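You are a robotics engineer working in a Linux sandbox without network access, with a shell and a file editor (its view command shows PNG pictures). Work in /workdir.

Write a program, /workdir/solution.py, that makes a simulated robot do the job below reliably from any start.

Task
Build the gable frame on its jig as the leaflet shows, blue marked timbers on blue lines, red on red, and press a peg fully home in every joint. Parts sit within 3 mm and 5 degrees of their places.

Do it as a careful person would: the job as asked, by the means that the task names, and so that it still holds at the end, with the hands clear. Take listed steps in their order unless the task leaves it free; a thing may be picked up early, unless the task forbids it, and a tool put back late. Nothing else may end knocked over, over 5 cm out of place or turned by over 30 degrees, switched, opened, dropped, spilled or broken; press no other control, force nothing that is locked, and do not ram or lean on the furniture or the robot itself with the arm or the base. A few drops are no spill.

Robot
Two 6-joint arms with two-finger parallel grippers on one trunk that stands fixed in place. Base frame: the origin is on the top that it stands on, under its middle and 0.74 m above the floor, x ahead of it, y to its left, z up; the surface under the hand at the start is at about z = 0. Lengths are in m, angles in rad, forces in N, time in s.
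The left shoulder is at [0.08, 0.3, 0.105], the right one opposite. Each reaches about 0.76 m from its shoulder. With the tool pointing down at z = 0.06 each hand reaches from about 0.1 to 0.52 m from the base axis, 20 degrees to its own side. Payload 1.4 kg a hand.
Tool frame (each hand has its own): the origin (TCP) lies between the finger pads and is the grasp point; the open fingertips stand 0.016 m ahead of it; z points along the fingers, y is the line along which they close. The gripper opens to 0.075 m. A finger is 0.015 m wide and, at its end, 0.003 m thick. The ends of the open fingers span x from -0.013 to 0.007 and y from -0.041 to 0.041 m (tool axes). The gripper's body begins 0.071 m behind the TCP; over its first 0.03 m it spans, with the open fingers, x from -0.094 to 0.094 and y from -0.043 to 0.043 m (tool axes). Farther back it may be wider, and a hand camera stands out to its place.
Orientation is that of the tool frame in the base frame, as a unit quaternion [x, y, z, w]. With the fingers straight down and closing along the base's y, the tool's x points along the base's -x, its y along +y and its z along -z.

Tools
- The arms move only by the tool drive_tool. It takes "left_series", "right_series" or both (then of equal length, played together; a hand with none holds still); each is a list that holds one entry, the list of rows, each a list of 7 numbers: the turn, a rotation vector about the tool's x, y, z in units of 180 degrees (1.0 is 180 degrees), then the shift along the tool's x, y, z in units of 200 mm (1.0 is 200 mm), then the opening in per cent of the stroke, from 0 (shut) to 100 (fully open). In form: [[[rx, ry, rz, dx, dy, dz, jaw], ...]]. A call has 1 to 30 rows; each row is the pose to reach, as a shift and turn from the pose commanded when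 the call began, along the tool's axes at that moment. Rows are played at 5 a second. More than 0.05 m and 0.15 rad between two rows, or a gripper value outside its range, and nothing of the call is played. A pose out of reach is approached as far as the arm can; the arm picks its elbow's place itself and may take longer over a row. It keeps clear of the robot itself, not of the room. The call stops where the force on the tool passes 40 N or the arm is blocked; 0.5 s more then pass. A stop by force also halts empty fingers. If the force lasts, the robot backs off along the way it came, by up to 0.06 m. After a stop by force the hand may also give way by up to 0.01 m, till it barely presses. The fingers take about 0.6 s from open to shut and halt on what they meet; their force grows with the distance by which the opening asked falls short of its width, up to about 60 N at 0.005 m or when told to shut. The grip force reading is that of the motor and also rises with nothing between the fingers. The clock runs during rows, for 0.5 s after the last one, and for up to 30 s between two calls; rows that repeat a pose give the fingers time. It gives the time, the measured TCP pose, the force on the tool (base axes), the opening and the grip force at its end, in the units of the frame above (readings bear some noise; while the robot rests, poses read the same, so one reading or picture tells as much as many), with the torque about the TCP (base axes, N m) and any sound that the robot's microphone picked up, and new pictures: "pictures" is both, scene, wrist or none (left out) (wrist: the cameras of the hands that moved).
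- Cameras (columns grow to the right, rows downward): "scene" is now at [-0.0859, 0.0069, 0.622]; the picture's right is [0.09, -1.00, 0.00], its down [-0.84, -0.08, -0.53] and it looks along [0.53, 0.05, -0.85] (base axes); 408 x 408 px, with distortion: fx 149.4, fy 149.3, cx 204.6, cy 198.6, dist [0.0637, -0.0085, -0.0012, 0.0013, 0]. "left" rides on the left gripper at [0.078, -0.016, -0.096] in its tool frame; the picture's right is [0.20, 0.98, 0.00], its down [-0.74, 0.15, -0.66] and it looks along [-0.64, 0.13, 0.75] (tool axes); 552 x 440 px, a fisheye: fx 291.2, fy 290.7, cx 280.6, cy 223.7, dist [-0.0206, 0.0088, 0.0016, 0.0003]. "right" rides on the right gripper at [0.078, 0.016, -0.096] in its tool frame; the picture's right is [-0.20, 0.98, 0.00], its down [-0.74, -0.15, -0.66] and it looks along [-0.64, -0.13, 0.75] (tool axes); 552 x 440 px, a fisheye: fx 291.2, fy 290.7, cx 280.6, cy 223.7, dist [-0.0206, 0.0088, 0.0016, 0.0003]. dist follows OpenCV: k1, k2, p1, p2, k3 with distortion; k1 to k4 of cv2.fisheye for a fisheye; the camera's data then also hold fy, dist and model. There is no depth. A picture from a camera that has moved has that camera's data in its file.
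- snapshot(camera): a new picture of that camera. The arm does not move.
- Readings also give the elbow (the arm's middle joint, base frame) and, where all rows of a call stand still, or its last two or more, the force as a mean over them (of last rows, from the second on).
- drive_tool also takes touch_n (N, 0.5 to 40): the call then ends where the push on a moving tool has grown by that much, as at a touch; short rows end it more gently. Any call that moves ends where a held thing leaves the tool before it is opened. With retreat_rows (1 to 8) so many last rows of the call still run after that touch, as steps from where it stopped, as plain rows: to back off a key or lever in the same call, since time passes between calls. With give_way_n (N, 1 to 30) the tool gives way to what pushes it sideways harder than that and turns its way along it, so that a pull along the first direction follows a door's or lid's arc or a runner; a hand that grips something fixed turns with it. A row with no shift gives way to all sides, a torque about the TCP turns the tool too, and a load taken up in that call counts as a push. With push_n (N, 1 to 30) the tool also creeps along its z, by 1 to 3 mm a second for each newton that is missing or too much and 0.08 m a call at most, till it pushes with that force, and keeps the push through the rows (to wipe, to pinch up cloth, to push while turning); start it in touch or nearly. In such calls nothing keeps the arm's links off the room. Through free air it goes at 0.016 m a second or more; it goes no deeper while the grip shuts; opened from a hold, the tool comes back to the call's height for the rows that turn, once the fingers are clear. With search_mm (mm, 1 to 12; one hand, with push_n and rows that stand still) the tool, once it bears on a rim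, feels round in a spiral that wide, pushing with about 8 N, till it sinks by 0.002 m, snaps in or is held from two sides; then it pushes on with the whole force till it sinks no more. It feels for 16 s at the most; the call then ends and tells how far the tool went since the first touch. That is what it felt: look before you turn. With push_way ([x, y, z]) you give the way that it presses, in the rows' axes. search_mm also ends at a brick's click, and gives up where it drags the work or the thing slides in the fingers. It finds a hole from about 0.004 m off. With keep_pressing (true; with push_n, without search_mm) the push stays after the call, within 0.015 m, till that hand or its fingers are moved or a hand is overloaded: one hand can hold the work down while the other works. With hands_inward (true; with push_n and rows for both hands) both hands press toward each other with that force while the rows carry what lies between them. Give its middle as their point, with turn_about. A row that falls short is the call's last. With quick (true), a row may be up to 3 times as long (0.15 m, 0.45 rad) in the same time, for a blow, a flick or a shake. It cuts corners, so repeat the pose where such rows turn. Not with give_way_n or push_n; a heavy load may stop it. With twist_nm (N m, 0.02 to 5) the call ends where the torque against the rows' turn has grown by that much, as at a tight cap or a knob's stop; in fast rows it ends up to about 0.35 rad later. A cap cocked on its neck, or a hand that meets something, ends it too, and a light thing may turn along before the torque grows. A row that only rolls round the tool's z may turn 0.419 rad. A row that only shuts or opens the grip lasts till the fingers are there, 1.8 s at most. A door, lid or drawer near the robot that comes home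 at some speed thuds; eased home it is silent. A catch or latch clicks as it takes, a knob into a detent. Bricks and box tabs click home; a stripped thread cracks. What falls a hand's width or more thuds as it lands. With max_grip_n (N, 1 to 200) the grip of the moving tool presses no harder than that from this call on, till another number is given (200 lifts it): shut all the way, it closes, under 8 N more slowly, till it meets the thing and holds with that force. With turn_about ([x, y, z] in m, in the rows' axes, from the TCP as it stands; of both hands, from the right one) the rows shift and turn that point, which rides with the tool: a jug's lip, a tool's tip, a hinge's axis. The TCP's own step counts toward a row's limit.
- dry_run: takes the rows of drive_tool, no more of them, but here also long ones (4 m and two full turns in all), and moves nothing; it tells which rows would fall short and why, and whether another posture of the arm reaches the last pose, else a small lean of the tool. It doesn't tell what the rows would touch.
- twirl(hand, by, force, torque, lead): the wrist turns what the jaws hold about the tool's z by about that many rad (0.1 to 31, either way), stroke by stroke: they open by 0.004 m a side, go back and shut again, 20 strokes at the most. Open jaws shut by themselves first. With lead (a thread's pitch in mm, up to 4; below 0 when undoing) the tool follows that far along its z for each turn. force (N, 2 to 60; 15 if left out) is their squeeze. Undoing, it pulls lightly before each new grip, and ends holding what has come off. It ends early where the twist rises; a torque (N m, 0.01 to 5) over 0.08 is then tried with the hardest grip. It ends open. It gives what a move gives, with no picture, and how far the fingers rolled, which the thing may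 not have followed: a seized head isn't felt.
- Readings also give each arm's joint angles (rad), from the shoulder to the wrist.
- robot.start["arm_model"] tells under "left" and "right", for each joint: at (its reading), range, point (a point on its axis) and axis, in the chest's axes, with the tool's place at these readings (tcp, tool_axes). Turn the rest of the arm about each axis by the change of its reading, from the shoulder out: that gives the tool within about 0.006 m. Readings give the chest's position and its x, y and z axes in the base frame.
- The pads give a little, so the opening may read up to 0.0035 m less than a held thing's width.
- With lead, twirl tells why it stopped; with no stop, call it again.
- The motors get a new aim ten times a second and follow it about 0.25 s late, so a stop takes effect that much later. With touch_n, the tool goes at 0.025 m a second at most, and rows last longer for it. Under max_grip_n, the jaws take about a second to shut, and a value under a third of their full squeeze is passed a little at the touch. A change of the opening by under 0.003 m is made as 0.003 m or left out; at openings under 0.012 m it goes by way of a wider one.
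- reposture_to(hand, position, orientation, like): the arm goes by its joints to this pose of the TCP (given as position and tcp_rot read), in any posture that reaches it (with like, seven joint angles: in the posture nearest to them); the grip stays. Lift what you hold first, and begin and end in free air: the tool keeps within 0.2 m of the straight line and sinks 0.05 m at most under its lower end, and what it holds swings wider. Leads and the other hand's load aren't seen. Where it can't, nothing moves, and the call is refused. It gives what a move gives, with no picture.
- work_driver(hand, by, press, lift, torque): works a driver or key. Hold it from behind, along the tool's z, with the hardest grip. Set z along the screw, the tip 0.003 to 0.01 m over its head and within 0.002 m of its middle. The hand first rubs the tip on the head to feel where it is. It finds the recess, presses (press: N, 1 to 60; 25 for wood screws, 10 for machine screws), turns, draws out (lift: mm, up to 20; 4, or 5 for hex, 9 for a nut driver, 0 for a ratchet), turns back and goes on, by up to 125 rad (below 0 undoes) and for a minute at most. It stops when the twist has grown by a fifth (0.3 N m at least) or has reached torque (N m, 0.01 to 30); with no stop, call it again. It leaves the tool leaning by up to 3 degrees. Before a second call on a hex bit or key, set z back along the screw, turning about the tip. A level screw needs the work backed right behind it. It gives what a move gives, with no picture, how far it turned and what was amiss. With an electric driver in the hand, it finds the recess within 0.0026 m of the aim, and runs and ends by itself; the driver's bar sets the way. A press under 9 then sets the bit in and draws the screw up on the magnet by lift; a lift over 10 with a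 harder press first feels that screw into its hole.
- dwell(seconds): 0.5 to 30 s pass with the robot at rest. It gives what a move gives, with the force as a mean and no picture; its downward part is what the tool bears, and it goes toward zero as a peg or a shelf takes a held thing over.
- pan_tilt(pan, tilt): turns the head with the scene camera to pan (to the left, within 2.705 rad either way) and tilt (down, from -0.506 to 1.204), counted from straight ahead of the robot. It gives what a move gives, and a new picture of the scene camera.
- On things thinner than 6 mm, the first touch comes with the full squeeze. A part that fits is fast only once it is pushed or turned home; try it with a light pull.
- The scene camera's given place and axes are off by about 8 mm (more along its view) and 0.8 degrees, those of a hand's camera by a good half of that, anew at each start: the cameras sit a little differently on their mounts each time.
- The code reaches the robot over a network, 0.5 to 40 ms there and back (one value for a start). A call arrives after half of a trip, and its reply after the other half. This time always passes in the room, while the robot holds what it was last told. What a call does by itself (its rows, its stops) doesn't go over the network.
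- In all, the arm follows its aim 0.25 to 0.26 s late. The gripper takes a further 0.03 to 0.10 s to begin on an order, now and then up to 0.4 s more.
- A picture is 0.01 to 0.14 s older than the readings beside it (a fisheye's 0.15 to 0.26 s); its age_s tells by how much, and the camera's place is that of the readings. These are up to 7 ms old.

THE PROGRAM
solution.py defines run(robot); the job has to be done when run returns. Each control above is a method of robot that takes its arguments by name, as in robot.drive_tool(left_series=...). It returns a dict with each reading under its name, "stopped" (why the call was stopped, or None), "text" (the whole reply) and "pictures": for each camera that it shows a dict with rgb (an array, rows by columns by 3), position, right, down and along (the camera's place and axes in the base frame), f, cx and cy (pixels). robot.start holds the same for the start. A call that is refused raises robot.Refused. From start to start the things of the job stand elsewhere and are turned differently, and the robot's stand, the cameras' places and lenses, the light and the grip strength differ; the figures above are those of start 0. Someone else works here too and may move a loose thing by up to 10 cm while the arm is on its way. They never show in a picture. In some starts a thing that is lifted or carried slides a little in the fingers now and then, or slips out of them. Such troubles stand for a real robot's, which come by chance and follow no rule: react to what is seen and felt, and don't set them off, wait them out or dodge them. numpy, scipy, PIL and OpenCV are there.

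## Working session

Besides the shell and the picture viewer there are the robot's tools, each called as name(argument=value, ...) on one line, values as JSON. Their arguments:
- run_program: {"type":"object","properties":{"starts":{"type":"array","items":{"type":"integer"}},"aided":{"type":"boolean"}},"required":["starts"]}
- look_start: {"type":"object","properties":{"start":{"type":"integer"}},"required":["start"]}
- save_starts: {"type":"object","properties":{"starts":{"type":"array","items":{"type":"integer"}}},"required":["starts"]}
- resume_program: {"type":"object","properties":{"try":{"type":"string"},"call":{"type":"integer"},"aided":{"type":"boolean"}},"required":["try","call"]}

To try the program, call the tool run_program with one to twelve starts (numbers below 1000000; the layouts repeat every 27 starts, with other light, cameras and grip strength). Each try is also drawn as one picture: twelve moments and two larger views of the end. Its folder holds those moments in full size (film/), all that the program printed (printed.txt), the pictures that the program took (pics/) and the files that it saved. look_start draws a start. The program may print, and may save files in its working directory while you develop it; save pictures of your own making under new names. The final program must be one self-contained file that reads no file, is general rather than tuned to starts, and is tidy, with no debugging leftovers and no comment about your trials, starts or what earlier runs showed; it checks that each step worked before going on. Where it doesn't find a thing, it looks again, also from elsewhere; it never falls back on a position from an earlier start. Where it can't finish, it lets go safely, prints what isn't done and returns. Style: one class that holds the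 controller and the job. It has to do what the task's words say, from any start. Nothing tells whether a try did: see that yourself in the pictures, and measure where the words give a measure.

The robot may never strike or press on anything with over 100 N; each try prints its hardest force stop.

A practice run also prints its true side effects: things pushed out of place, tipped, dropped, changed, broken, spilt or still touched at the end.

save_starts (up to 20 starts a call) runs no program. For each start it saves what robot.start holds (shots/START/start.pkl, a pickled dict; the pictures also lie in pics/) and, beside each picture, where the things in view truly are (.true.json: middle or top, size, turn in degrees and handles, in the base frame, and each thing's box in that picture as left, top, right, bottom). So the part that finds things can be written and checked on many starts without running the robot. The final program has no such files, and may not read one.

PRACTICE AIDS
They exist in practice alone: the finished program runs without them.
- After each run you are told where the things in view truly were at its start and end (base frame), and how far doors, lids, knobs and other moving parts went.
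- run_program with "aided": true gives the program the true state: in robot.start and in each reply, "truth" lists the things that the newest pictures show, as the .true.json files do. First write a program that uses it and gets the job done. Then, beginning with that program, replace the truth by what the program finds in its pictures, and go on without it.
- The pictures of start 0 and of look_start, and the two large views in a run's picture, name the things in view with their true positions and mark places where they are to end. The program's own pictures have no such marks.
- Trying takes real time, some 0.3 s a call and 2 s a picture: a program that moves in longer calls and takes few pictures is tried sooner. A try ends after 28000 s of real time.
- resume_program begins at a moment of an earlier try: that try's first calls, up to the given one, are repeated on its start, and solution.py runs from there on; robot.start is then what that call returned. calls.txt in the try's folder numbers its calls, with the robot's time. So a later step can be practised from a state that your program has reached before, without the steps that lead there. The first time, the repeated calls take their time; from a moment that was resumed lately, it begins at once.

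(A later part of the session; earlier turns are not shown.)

```bash
cd /workdir; wc -l src/*.py; cat dev/build.sh; cat dev/x20.py; cat dev/hook.py; ls runs | tail -10; free -m
```

```text
   234 src/a_geometry.py
   192 src/b_parts.py
   388 src/c_vision.py
   163 src/d_control.py
   237 src/e_motion.py
   245 src/f_survey.py
   198 src/g_grasp.py
   210 src/h_timbers.py
   305 src/i_pegs.py
    40 src/j_job.py
  2212 total
#!/bin/bash
# build.sh [experiment file]: without an argument, the clean solution (debug lines = single-quoted prints and dumps are dropped)
cd /workdir; if [ -z "$1" ]; then cat src/*.py | grep -vE "^\s*(print\('|dump\()" > solution.py; else cat src/*.py dev/hook.py $1 > solution.py; fi
python3 -c "import ast;ast.parse(open('solution.py').read())" && wc -l solution.py
def run(robot):
    g=hooked(robot)
    try: g.build()
    except Exception: print('CRASH',traceback.format_exc()[-900:])
    realprint(''.join(l[:110].strip()+'\n' for l in LOG if 'TROUBLE' in l or '~' in l or 'Stopped' in l)[-1200:]+''.join(l for l in LOG if 'CRASH' in l),sum(t.seated for t in g.timbers.values()),len(g.seated_pegs()),g.robot.n)


# ======== DEV HOOK ========
import pickle, time, os, traceback
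np.set_printoptions(precision=3,suppress=True,linewidth=200)
class Tap:
    def __init__(s,r): s.r=r; s.start=r.start; s.Refused=r.Refused; s.n=0; s.calls=[]
    def __getattr__(s,k):
        f=getattr(s.r,k)
        def call(**a):
            res=f(**a); s.n+=1
            if res.get('stopped') or 'out of reach' in res['text'] or 'short' in res['text']: print('   !',s.n,k,res.get('stopped'),[l[:200] for l in res['text'].split('\n') if 'reach' in l or 'short' in l])
            for l in res['text'].split('\n'):
                if 'sound' in l.lower() or 'microphone' in l.lower(): print('   ~',s.n,l[:150])
            return res
        return call
def dump(g,name):
    st={k:v for k,v in g.__dict__.items() if k not in('robot','reply')}
    pickle.dump(st,open(name,'wb'))
def hooked(robot,state=None):
    os.makedirs('v',exist_ok=True); cv2.setNumThreads(0)
    if state:
        s=int(os.getcwd().split('start')[1].split('_')[0]); state=state.format(s)
        g=GableBuilder(SimpleNamespace(start=pickle.load(open(f'/workdir/shots/{s}/start.pkl','rb'))))
        st=pickle.load(open('/workdir/runs/'+state,'rb'))
        for new,old in zip(g.arms,st['arms']):
            for k,x in new.__dict__.items(): old.__dict__.setdefault(k,x)
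        fresh=g.timbers
        for n,t in st['timbers'].items():
            for k,x in fresh[n].__dict__.items():
                if k not in('pose','seated','last_seen','rolled_about') or k not in t.__dict__: t.__dict__[k]=x
        for p in st['pegs']: p.__dict__.setdefault('joint',None); p.__dict__.setdefault('presses',0)
        st.pop('lines'); st.pop('grips',0); g.__dict__.update(st); g.robot=Tap(robot); g.reply=robot.start
    else: g=GableBuilder(Tap(robot))
    mk=g.make_view
    def make_view(arm,picture):
        v=mk(arm,picture); g.last_view=None
        d=dict(hand=arm.hand,pose=v.pose.copy(),cov=v.cov,q=arm.q,aim=arm.aim,width=arm.width,n=g.robot.n,who=[f.name for f in traceback.extract_stack()[-7:-1]],
               picture={k:x for k,x in picture.items() if k!='rgb'},png=cv2.imencode('.png',picture['rgb'])[1],held=getattr(arm.held,'name',None),grip=arm.grip,truth=g.reply.get('truth'))
        pickle.dump(d,open(f'v/{g.robot.n:04d}.pkl','wb')); return v
    g.__class__.make_view0=g.__class__.make_view
    object.__setattr__(g,'make_view',make_view)
    return g
_dump=dump
def dump(g,name):
    st={k:v for k,v in g.__dict__.items() if k not in('robot','reply','make_view','grips')}
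    pickle.dump(st,open(name,'wb')); print('saved',name,'at call',g.robot.n,'clock',g.reply['clock'],'cpu',round(time.process_time()))
import builtins, io
LOG=[]; realprint=builtins.print
def print(*a,**k):
    b=io.StringIO(); realprint(*a,file=b,**k); LOG.append(b.getvalue()); open('log.txt','a').write(b.getvalue())
038_start4
038_start6
038_start7
038_start8
039_start0
039_start1
039_start11
039_start14
039_start4
039_start6
               total        used        free      shared  buff/cache   available
Mem:            3984         330        3589          13         303        3654
Swap:              0           0           0
```

```bash
cd /workdir; cat src/j_job.py src/g_grasp.py src/h_timbers.py
```

```text
    # ---- the whole job

    def build(self):
        """Does the job in the leaflet's order, ends with the hands clear, and tells what is not done."""
        try:
            for arm in self.arms:
                self.persist(self.calibrate, arm, tries=3)
            self.persist(self.take_stock, tries=3)
            dump(self, 'survey.pkl')
            for timber in self.timbers.values():
                self.persist(self.fit_timber, timber)
                dump(self, f't{sum(t.seated for t in self.timbers.values()) - 1}.pkl')
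            while len(self.seated_pegs()) < len(JOINTS):
                self.persist(self.place_peg)
                dump(self, f'p{len(self.seated_pegs()) - 1}.pkl')
        except Trouble as trouble:
            print(f"Stopped: {trouble}.")
        finally:
            self.stand_clear()
            self.report()

    def stand_clear(self):
        """Lays down whatever the hands still hold and takes them away from the frame."""
        with contextlib.suppress(Trouble):
            self.persist(self.recover, tries=3)
        for arm in self.arms:
            with contextlib.suppress(Trouble):
                self.persist(self.park, arm, tries=2)

    def report(self):
        pegged = [peg.joint for peg in self.seated_pegs() if peg.pose[2, 3] < self.home(peg.joint)[2, 3] + 3 * MM]
        undone = [f"the {name} is not in its seat" for name, timber in self.timbers.items() if not timber.seated]
        undone += [f"no peg is home in the joint of {lower} and {upper}" for lower, upper, at in JOINTS
                   if (lower, upper, at) not in pegged]
        print("Not done: " + "; ".join(undone) + "." if undone else "The frame is built and every peg is home.")


def run(robot):
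    GableBuilder(robot).build()

    # ---- choosing grips

    def widened(self, but):
        """The relief of all other things, widened by one millimetre after another."""
        reliefs = [self.relief(self.things(but))]
        for step in range(7):
            reliefs.append(cv2.dilate(reliefs[-1], cv2.getStructuringElement(1 - step % 2, (3, 3))))
        return reliefs

    def costs(self, arm, tools, openings, reliefs):
        """How awkward each tool pose is, for the joints and for the room round the fingers; endless if it cannot be."""
        free = np.minimum(slack(self.joints(arm, tools)), slack(self.joints(arm, shift(z=APPROACH) @ tools)))
        able, costs = free > 0.03, np.full(free.shape, np.inf)
        points = apply(tools[able], np.vstack([finger_points(openings), place(arm.mount) + (0.02, 0, 0.01)]))
        column, row = np.moveaxis(cell(points), -1, 0)
        margin = sum((relief[row, column] * MM < points[..., 2] + MM).all(-1) for relief in reliefs) - 1.0
        margin = np.minimum(margin, (self.room(points) + 8 * MM) / MM)
        costs[able] = np.where(margin >= 0, 16 / np.maximum(margin, 0.8)**2 + 0.15 / free[able], np.inf)
        costs[able] += (np.maximum(0.045 - body_gap(points), 0) / 0.01)**2
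        for failed in self.failed_grips:
            costs += 6 * (norm(tools[..., :3, 3] - place(failed)) < 0.02) * (norm(tools[..., :3, :3] - failed[:3, :3]).max(-1) < 0.35)
        return costs

    def or_push(self, plan, reliefs, grip_cost):
        """The plan for a grip or, if that is awkward, for a push to a pose whose grip_cost is lower."""
        if plan.cost < AWKWARD:
            return plan
        thing, plans, core = plan.thing, [plan], keel(plan.thing)
        body, middle, ground = np.vstack(solids(thing, thing.pose)), core.mean(0), height(reliefs[0], core).min()
        turn, tilt, lean, aside, gap, high = self.rng.triangular(-1, 0, 1, (6, 1200)) * np.c_[[1.6, 1, 1, 0.012, 0.03, 1]]
        tools = spin(Z, turn + np.pi * (np.arange(1200) + 0.5)) @ DOWN @ spin(X, lean) @ spin(Y, tilt) @ shift(MM, 0, -FINGERTIP)
        clear = ground + np.maximum(2 * np.abs(high) * (middle[2] - ground - 4 * MM), 0) + MM
        tools = shift(-0.012 - np.abs(gap), aside, clear - apply(tools, finger_points([0]))[..., 2].min(1)) @ tools
        styles = 6 * np.sin(turn)**2 + 4 * tilt**2 + 8 * lean**2 + (aside / (6 * MM))**2 + 60 * np.abs(gap)
        if thing.name == "peg":
            courses = grid(heading(self.jig) + np.arange(16) * np.pi / 8, [0.042]).T
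        else:
            courses = grid(heading(thing.pose) + np.arange(4) * np.pi / 2, (0.04, 0.07, 0.11)).T
        with_thing = self.widened(None)
        for (angle, length), arm in itertools.product(courses, self.arms):
            way = length * spin(Z, angle)[:3, 0]
            swept = core + np.multiply.outer(np.linspace(0.2, 1, 9), way)[:, None]
            radii = norm([middle, middle + way] - arm_base(arm.hand))
            if (height(reliefs[0], swept) > swept[..., 2] + MM).any() or self.room(body + way) < -5 * MM or radii[0] > 0.68:
                continue
            starts = shift(*middle[:2]) @ spin(Z, angle) @ shift(((body - middle) @ unit(way)).min()) @ tools
            runs = np.outer(length + 0.006 + np.abs(gap), unit(way))
            costs = styles + np.maximum(self.costs(arm, starts, [0], with_thing),
                                        self.costs(arm, shift(*runs.T) @ starts, [0], reliefs))
            cost = 6 + costs.min() + min(grip_cost(shift(*way) @ thing.pose), AWKWARD) + 30 * length
            cost += 60 * np.diff(np.abs(radii - 0.35))[0]
            plans.append(Plan(cost, thing, arm, inv(thing.pose) @ starts[costs.argmin()], way=runs[costs.argmin()]))
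        return min(plans, key=lambda plan: plan.cost)

    def feasible(self, plan):
        if np.isinf(plan.cost):
            self.lose(plan.thing, place(plan.thing.pose))
            raise Trouble(f"no grip suits the {plan.thing.name}")
        return plan

    def free_spots(self, thing, reliefs, lying=np.eye(4)):
        """Poses within reach of both arms at which the thing would lie on level ground, clear of all else."""
        x, y, turn = grid(np.arange(-0.24, 0.16, 0.03), np.arange(-0.43, 0.35, 0.035), np.arange(0, 2 * np.pi, np.pi / 8))
        poses, body = self.jig @ shift(x, y) @ spin(Z, turn), np.vstack(solids(thing, lying))
        poses = level(poses, self.ground(place(poses)) - body[:, 2].min())
        points = apply(poses, body)
        clear = height(reliefs[-1], points).max(-1) < points[..., 2].min(-1) + MM
        borne = height(reliefs[0], points).min(-1) > points[..., 2].min(-1) - MM
        if thing.name == "peg":
            clear &= np.min([self.seat_gap(timber, points) for timber in self.timbers.values()], 0) > 0.02
        return poses[clear & borne & (self.room(points) > 0.015)] @ lying

    def seat_gap(self, timber, points):
        """How far each set of points stays from a timber's seat."""
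        return outside(timber.outline, apply(inv(self.jig @ timber.seat), points)).min(-1)

    # ---- gripping and letting go

    def reach_for(self, arm, tool, up=(0, 0, 1)):
        """Takes the open hand to a view from over a grip, which counts as failed until something is taken up with it."""
        self.park(self.other(arm))
        self.failed_grips.append(tool)
        arm.opening = 0.06
        return self.travel(arm, shift(*np.multiply(up, APPROACH)) @ tool, look=True)

    def push(self, plan):
        """Pushes a thing along with the shut fingers."""
        arm, tool = plan.arm, plan.thing.pose @ plan.tool
        self.reach_for(arm, tool)
        self.lose(plan.thing, place(plan.thing.pose) + 0.7 * plan.way)
        self.descend(arm, self.set_opening(arm, 0, look=True), tool, 0.006)
        self.move(arm, shift(*plan.way) @ self.tool(arm, arm.want), pace=0.006)
        self.move(arm, shift(*(0, 0, APPROACH) - 0.015 * unit(plan.way)) @ self.tool(arm, arm.want), pace=0.01)

    def shut(self, arm, width):
        """Closes the fingers; tells whether they hold something of this width."""
        with contextlib.suppress(Trouble):
            self.set_opening(arm, 0)
        return max(width - 5 * MM, 4 * MM) < arm.width < max(width, 2 * HEAD_RADIUS) + 3 * MM

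    def grasp(self, arm, thing, grip, width):
        """Closes the fingers on a thing that is to sit in them as the grip says."""
        if not self.shut(arm, width):
            self.let_go(arm, max(width, arm.width) + 12 * MM)
            raise Trouble(f"the fingers missed the {thing.name}")
        self.lose(thing, place(self.tool(arm)))
        arm.held, arm.grip, self.stirred = thing, grip, None
        self.failed_grips.pop()

    def lift(self, arm, **options):
        return self.move(arm, shift(z=APPROACH) @ self.tool(arm, arm.want), pace=0.01, **options)

    def let_go(self, arm, opening, **options):
        """Opens the fingers and lifts them straight off."""
        self.ease(arm)
        self.set_opening(arm, opening)
        arm.held = None
        return self.lift(arm, **options)

    @staticmethod
    def check_hold(arm):
        if arm.width < 3 * MM:
            raise Trouble(f"the {arm.held.name} slipped out")

    def measure_grip(self, view, doubt):
        """Measures how the held timber sits in the fingers; doubt is how far it may have slid (m)."""
        arm, tool, fits = view.arm, self.view_tool(view), []
        self.check_hold(arm)
        cov = spread([0.006, 12 * doubt, 0.006], [doubt, 0.7 * MM, doubt], tool)
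        starts = shift(*np.insert(grid((0, -7, 7, -14, 14), (0, 5, -5)) * MM, 1, 0, 0)) @ spin(Y, [[0], [-0.12], [0.12]])
        for start in starts.reshape(-1, 4, 4):
            fits.append(fit_thing(view, arm.held, tool @ start @ arm.grip, cov, place(tool)))
            if fits[0].share > 0.76:
                break
        fit = max(fits, key=lambda fit: fit.evidence)
        if fit.share < 0.5:
            raise Trouble(f"the {arm.held.name} is not to be seen in the fingers")
        arm.grip = inv(tool) @ fit.pose
        return view

    def lay_down(self, arm, pose):
        """Lays the held thing down at a pose."""
        thing = arm.held
        thing.joint = None
        self.park(self.other(arm))
        view = self.travel(arm, shift(z=APPROACH) @ pose @ inv(arm.grip), look=True)
        self.check_hold(arm)
        if thing.name != "peg":
            with contextlib.suppress(Trouble):
                self.measure_grip(view, 2 * MM)
        self.steer(arm, view, shift(z=-MM) @ pose @ inv(arm.grip), pace=0.008)
        self.let_go(arm, arm.width + 12 * MM)
        thing.pose = pose
        if thing.name == "peg":
            self.pegs.append(thing)

    def set_aside(self, arm):
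        """Lays the held thing down at the nearest free spot that its grip allows."""
        thing, reliefs = arm.held, self.widened(arm.held)
        leans = spin(Y, np.pi / 2 + np.array([0, 0.5, 1.0])) if thing.name == "peg" else [np.eye(4)]
        for drop, lying in itertools.product((0, 5 * MM, 12 * MM), leans):
            poses = self.free_spots(thing, reliefs, lying)
            costs = self.costs(arm, shift(z=drop) @ poses @ inv(arm.grip), [arm.width + 12 * MM], reliefs)
            if costs.min(initial=np.inf) < np.inf:
                return self.lay_down(arm, poses[(costs + 10 * norm(place(poses) - place(self.tool(arm)))).argmin()])
        self.move(arm, shift(z=TRAVEL_FLOOR - apply(self.tool(arm), self.hull(arm))[:, 2].min() - 0.018) @ self.tool(arm))
        self.lose(thing, place(self.tool(arm)))
        self.let_go(arm, arm.width + 12 * MM)

    def recover(self):
        """Brings both hands back to being empty and clear of the table."""
        for arm in self.arms:
            self.set_opening(arm, arm.opening)
            if arm.held is not None and arm.width < 3 * MM:
                self.lose(arm.held, place(self.tool(arm)))
                arm.held = None
            if arm.held is not None and arm.held.name == "peg" and arm.held.joint:
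                if (self.tool(arm) @ arm.grip)[2, 3] < self.home(arm.held.joint)[2, 3] + SHANK - 4 * MM:
                    self.leave_peg(arm)  # pulling at it would lift its timber
            lacking = TRAVEL_FLOOR - apply(self.tool(arm), self.hull(arm))[:, 2].min()
            if lacking > 0:
                self.rise(arm, lacking)
        for arm in self.arms:
            if arm.held is not None:
                self.set_aside(arm)

    def persist(self, step, *arguments, tries=20):
        """Does a step of the job, and again after clearing up what went wrong."""
        for attempt in range(tries):
            try:
                if attempt:
                    self.recover()
                return step(*arguments)
            except (Trouble, self.robot.Refused) as trouble:
                print('TROUBLE', trouble, self.robot.n); dump(self, f'trouble{self.robot.n}.pkl')
                reason = trouble
        raise Trouble(reason)

    # ---- timbers

    @staticmethod
    def timber_grips(timber, deepest=15):
        """Tool poses in a timber's frame, by direction and tilt and then by place along it, and what speaks against each."""
        reach = min(timber.length / 2 - 0.015, 0.066)
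        turn, tilt, along = grid((0, np.pi), np.linspace(-0.6, 0.6, 9), np.linspace(-reach, reach, 19))
        deepest = 9 if "brace" in timber.name else deepest  # a brace leaves little room for the inner finger
        tools = (shift(along, 0, -np.minimum(15 - 7 * np.abs(np.sin(tilt)), deepest) * MM) @ spin(Z, turn) @ DOWN @ spin(Y, -tilt)
                 @ shift(MM, 0, -FINGERTIP))
        ahead = apply(inv(tools), timber.holes)[..., 0]
        notched = np.maximum(0.028 - np.abs(timber.holes[:, 0] - along[:, None]).min(1), 0)
        costs = (along / 0.045)**2 + (tilt / 0.5)**2 + 2 * (tilt > 0.5) + (notched / 0.01)**2 + 0.5 * (np.abs(ahead - 0.045).min(1) > 0.03)
        return tools.reshape(18, -1, 4, 4), costs.reshape(18, -1)

    def hole(self, name, mate):
        """The middle of the hole at which a timber meets another."""
        timber = self.timbers[name]
        return apply(timber.pose, timber.holes)[timber.mates.index(mate)]

    def seat_pose(self, timber):
        """Where a timber belongs: in line with the tie beam, and with its holes over those of the seated timbers."""
        tie = self.timbers["tie beam"]
        pose = tie.pose @ inv(tie.seat) @ timber.seat if tie.seated else self.jig @ timber.seat
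        mates = [name for name in timber.mates if self.timbers[name].seated]
        if mates:
            own = timber.holes[[timber.mates.index(name) for name in mates]]
            goals = np.array([self.hole(name, timber.name) for name in mates])
            if len(mates) > 1:
                span = (goals[1] - goals[0]) * np.sign(own[1, 0] - own[0, 0])
                pose = spin(Z, np.arctan2(span[1], span[0]))
            pose = shift(*(goals - apply(pose, own)).mean(0)) @ pose
        return level(pose, BOARD_TOP + HEIGHT)

    def plan_timber(self, timber):
        """The best way to get at a timber, with a stop to lay it down at if the grip does not suit its seat."""
        def pick_costs(arm, pose):
            return np.array([self.costs(arm, pose @ poses, openings, reliefs) + costs + 60 * lean**2
                             for lean, poses in zip(leans, leaned)])

        def grip_cost(pose):
            return min((self.costs(arm, pose @ tools, openings, reliefs) + costs).min() for arm in self.arms)

        reliefs, (tools, costs) = self.widened(timber), self.timber_grips(timber)
        openings, leans = (2 * HALF, TIMBER_OPENING), np.array([0, -0.12, 0.12, -0.25, 0.25, -0.38, 0.38])
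        leaned = (shift(z=np.abs(leans) * 0.012 - HEIGHT / 2) @ spin(X, leans) @ shift(z=HEIGHT / 2))[:, None, None] @ tools
        picks, seats, plans = {}, {}, []
        for arm in self.arms:
            picks[arm.hand] = pick_costs(arm, timber.pose)
            seats[arm.hand] = self.costs(arm, self.seat_pose(timber) @ tools, [2 * HALF], reliefs)
            total = picks[arm.hand] + seats[arm.hand]
            plans.append(Plan(total.min(), timber, arm, leaned.reshape(-1, 4, 4)[total.argmin()]))
        if min(plan.cost for plan in plans) > PLAIN:
            stops, rows = self.free_spots(timber, reliefs), np.arange(len(tools))
            onward = np.full(len(stops), np.inf)
            for arm in self.arms:
                best = (seats[arm.hand] + costs).argmin(1)
                total = self.costs(arm, stops[:, None] @ tools[rows, best], openings, reliefs)
                onward = np.minimum(onward, (total + (seats[arm.hand] + costs)[rows, best]).min(1))
            order = np.argsort(onward)[:150]
            for arm in self.arms:
                lean, best = np.divmod(picks[arm.hand].swapaxes(0, 1).reshape(len(rows), -1).argmin(1), tools.shape[1])
                total = self.costs(arm, stops[order, None] @ tools[rows, best], openings, reliefs)
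                total += onward[order, None] + picks[arm.hand][lean, rows, best] + 3
                stop, row = np.unravel_index(total.argmin(), total.shape)
                plans.append(Plan(total.min(), timber, arm, leaned[lean[row], row, best[row]], stop=stops[order[stop]]))
        plan = min(plans, key=lambda plan: plan.cost)
        if grip_cost(timber.pose) > PLAIN:
            plan = self.or_push(plan, reliefs, grip_cost)
        return self.feasible(plan)

    def pick_timber(self, arm, timber, tool):
        """Takes up a timber with the tool at this pose in the timber's frame."""
        planned, up = timber.pose, unit(np.cross(tool[:3, 1], np.cross([0, 0, 1], tool[:3, 1])))
        view = self.reach_for(arm, planned @ tool, planned[:3, :3] @ up)
        self.review(view)
        arm.opening = TIMBER_OPENING
        for lift in (0.022, 0):
            if timber.pose is not None:
                fit = fit_thing(view, timber, timber.pose, spread([0.004, 0.004, 0.02], [2 * MM, 2 * MM, MM]))
                timber.pose = fit.pose
                if fit.share < 0.55:
                    self.lose(timber, place(planned))
            if timber.pose is None or norm(apply(timber.pose, timber.holes) - apply(planned, timber.holes)).max() > 6 * MM:
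                raise Trouble(f"the {timber.name} has moved")
            if lift:
                view = self.steer(arm, view, timber.pose @ shift(*up * lift) @ tool, pace=0.008, look=True)
        self.descend(arm, view, timber.pose @ tool, 0.008)
        grip = inv(tool) @ motion([np.arctan(tool[2, 1] / tool[1, 1]), 0, 0, 0, 0, 0], [0, 0, -HEIGHT / 2])
        self.grasp(arm, timber, shift(y=-(grip @ [0, 0, -HEIGHT / 2, 1])[1]) @ grip, 2 * HALF)
        self.lift(arm)

    def turn_over(self, timber):
        """Takes up a timber whose top face is not up, and lays it down flat or, if it lay flat, tipped onto its next face."""
        reliefs, (tools, costs), plans = self.widened(timber), self.timber_grips(timber, 9), []
        pose = timber.pose @ spin(Z, np.pi * (timber.pose[:3, 0] @ timber.rolled_about < 0))
        ground = height(reliefs[0], apply(pose, around(timber.outline * (0.9, 0.5), 0, 24)))
        flat = np.ptp(ground) < MM
        if flat:
            pose = level(pose, ground.max() + HEIGHT + MM)
        stops, rows = self.free_spots(timber, reliefs, spin(X, TIPPING * flat)), np.arange(len(tools))
        for arm in self.arms:
            picks = self.costs(arm, pose @ tools, (2 * HALF, TIMBER_OPENING + 6 * MM), reliefs) + costs + costs[:, ::-1]
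            grips = tools[rows, picks.argmin(1)]
            total = self.costs(arm, shift(z=3 * MM) @ stops[:, None] @ grips, [SEAT_OPENING], reliefs) + picks.min(1)
            for stop, row in np.argwhere(total == total.min(initial=1000))[:1]:
                plans.append((total[stop, row], arm, grips[row], stops[stop]))
        if not plans:
            self.lose(timber, place(pose))
            raise Trouble(f"no grip suits the {timber.name}")
        _, arm, tool, stop = min(plans, key=lambda plan: plan[0])
        print('turn over', self.robot.n, _, arm.hand, flat, place(tool), place(stop))
        view = self.reach_for(arm, pose @ tool)
        arm.opening = TIMBER_OPENING + 6 * MM
        self.descend(arm, view, pose @ tool, 0.008)
        self.grasp(arm, timber, inv(tool), 2 * HALF - MM)
        self.lift(arm)
        view = self.travel(arm, shift(z=APPROACH) @ stop @ tool, look=True)
        self.check_hold(arm)
        self.steer(arm, view, shift(z=-4 * MM) @ stop @ tool, pace=0.008)
        self.set_opening(arm, SEAT_OPENING)
        arm.held, timber.last_seen, timber.rolled_about = None, place(stop), stop[:3, 0]
        self.move(arm, self.tool(arm, arm.want) @ shift(z=-0.03), pace=0.005)

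    def seat_error(self, view, doubt=MM):
        """Adds to the view how far the held timber's holes are from their seat, sideways and in height."""
        timber = view.arm.held
        self.localise(self.measure_grip(view, doubt))
        miss = apply(self.view_tool(view) @ view.arm.grip, timber.holes) - apply(self.seat_pose(timber), timber.holes)
        view.off, view.high = norm(miss[:, :2]).max(), miss[:, 2].max()
        print('    ', self.robot.n, ((miss @ self.seat_pose(timber)[:3, :3])[[0, -1]] * 1e3).round(1).tolist())
        return view

    def hover(self, view, lift, tolerance, tries=1, **options):
        """Steers the held timber to a height over its seat, and again while it is too far off."""
        arm = view.arm
        for _ in range(tries):
            goal = shift(z=lift) @ self.seat_pose(arm.held) @ inv(arm.grip)
            view = self.seat_error(self.steer(arm, view, goal, pace=0.005, look=True, **options))
            if view.off < tolerance:
                break
        return view

    def seat_timber(self, arm):
        """Steers the held timber over its seat, works it into the notches and trues it up."""
        timber = arm.held
        view = self.travel(arm, shift(z=APPROACH) @ self.seat_pose(timber) @ inv(arm.grip), look=True)
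        self.seat_error(view, 3 * MM)
        if np.isinf(self.costs(arm, self.seat_pose(timber) @ inv(arm.grip)[None], [2 * HALF], self.widened(timber))[0]):
            raise Trouble(f"the {timber.name} has slid in the fingers")
        joints = timber.holes[[self.timbers[name].seated for name in timber.mates]]
        joints = joints if len(joints) else timber.holes
        axes = self.seat_pose(timber)[:3, :3]
        rocking = axes @ np.diag([0.06, min(0.04, 4 * MM / (np.ptp(timber.holes[:, 0]) + MM)), 0]) @ axes.T
        for attempt in range(10):
            point = apply(arm.grip, joints).mean(0)
            if view.high > 0.013:
                view = self.hover(view, 0.025, 2 * MM, 3)
            if view.high > 0.006:
                view = self.hover(self.hover(view, 0.014, 1.4 * MM, 3), 0, 0, push=(point, 1))
            if MM < view.high < 0.006:
                view = self.hover(view, 0, 0, push=(point, 3 + attempt))
            if 2 * MM < view.high < 0.013:
                print('    wiggle')
                view = self.seat_error(self.wiggle(arm, point, rocking, 2.5 + 0.5 * min(attempt, 4), 4, look=True))
            if view.high < 2 * MM:
                break
        else:
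            raise Trouble(f"the {timber.name} does not go into its seat")
        if view.off > 0.7 * MM:
            self.ease(arm)
            view = self.hover(view, 1.5 * MM, 0.7 * MM, 6)
        if view.high > 3 * MM:
            view = self.hover(view, 0, 0)
        pose = self.view_tool(view) @ arm.grip
        view = self.let_go(arm, SEAT_OPENING, look=True)
        timber.pose, timber.seated = level(pose, BOARD_TOP + HEIGHT), True
        self.localise(view)
        print('  seated', {k: round(float(norm(v[:2])) * 1e3, 1) for k, v in self.offsets().items()})

    def offsets(self):
        """For each joint of two seated timbers, the step from the lower hole to the upper one."""
        return {i: self.hole(upper, lower) - self.hole(lower, upper) for i, (lower, upper, _) in enumerate(JOINTS)
                if self.timbers[lower].seated and self.timbers[upper].seated}

    def fit_timber(self, timber):
        """Brings one timber from wherever it lies into its seat."""
        for _ in range(10):
            if timber.seated:
                return
            self.look_round()
            strays = [peg for peg in self.pegs if self.seat_gap(timber, spine(peg.pose)) < HEAD_RADIUS + MM]
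            if strays:
                self.relocate(self.improve(self.plan_peg(strays[0], self.widened(strays[0]))))
                continue
            if timber.pose is None and not self.find(timber):
                self.turn_over(timber)
                continue
            plan = self.plan_timber(timber)
            print('timber', timber.name, round(plan.cost, 1), plan.arm.hand, plan.stop is not None, place(plan.tool) * 1e3, plan.tool[:3, 2], plan.way, self.robot.n)
            if plan.way is not None:
                self.push(plan)
                continue
            self.pick_timber(plan.arm, timber, plan.tool)
            if plan.stop is None:
                self.seat_timber(plan.arm)
            else:
                self.lay_down(plan.arm, plan.stop)
        raise Trouble(f"the {timber.name} does not get to its seat")
```

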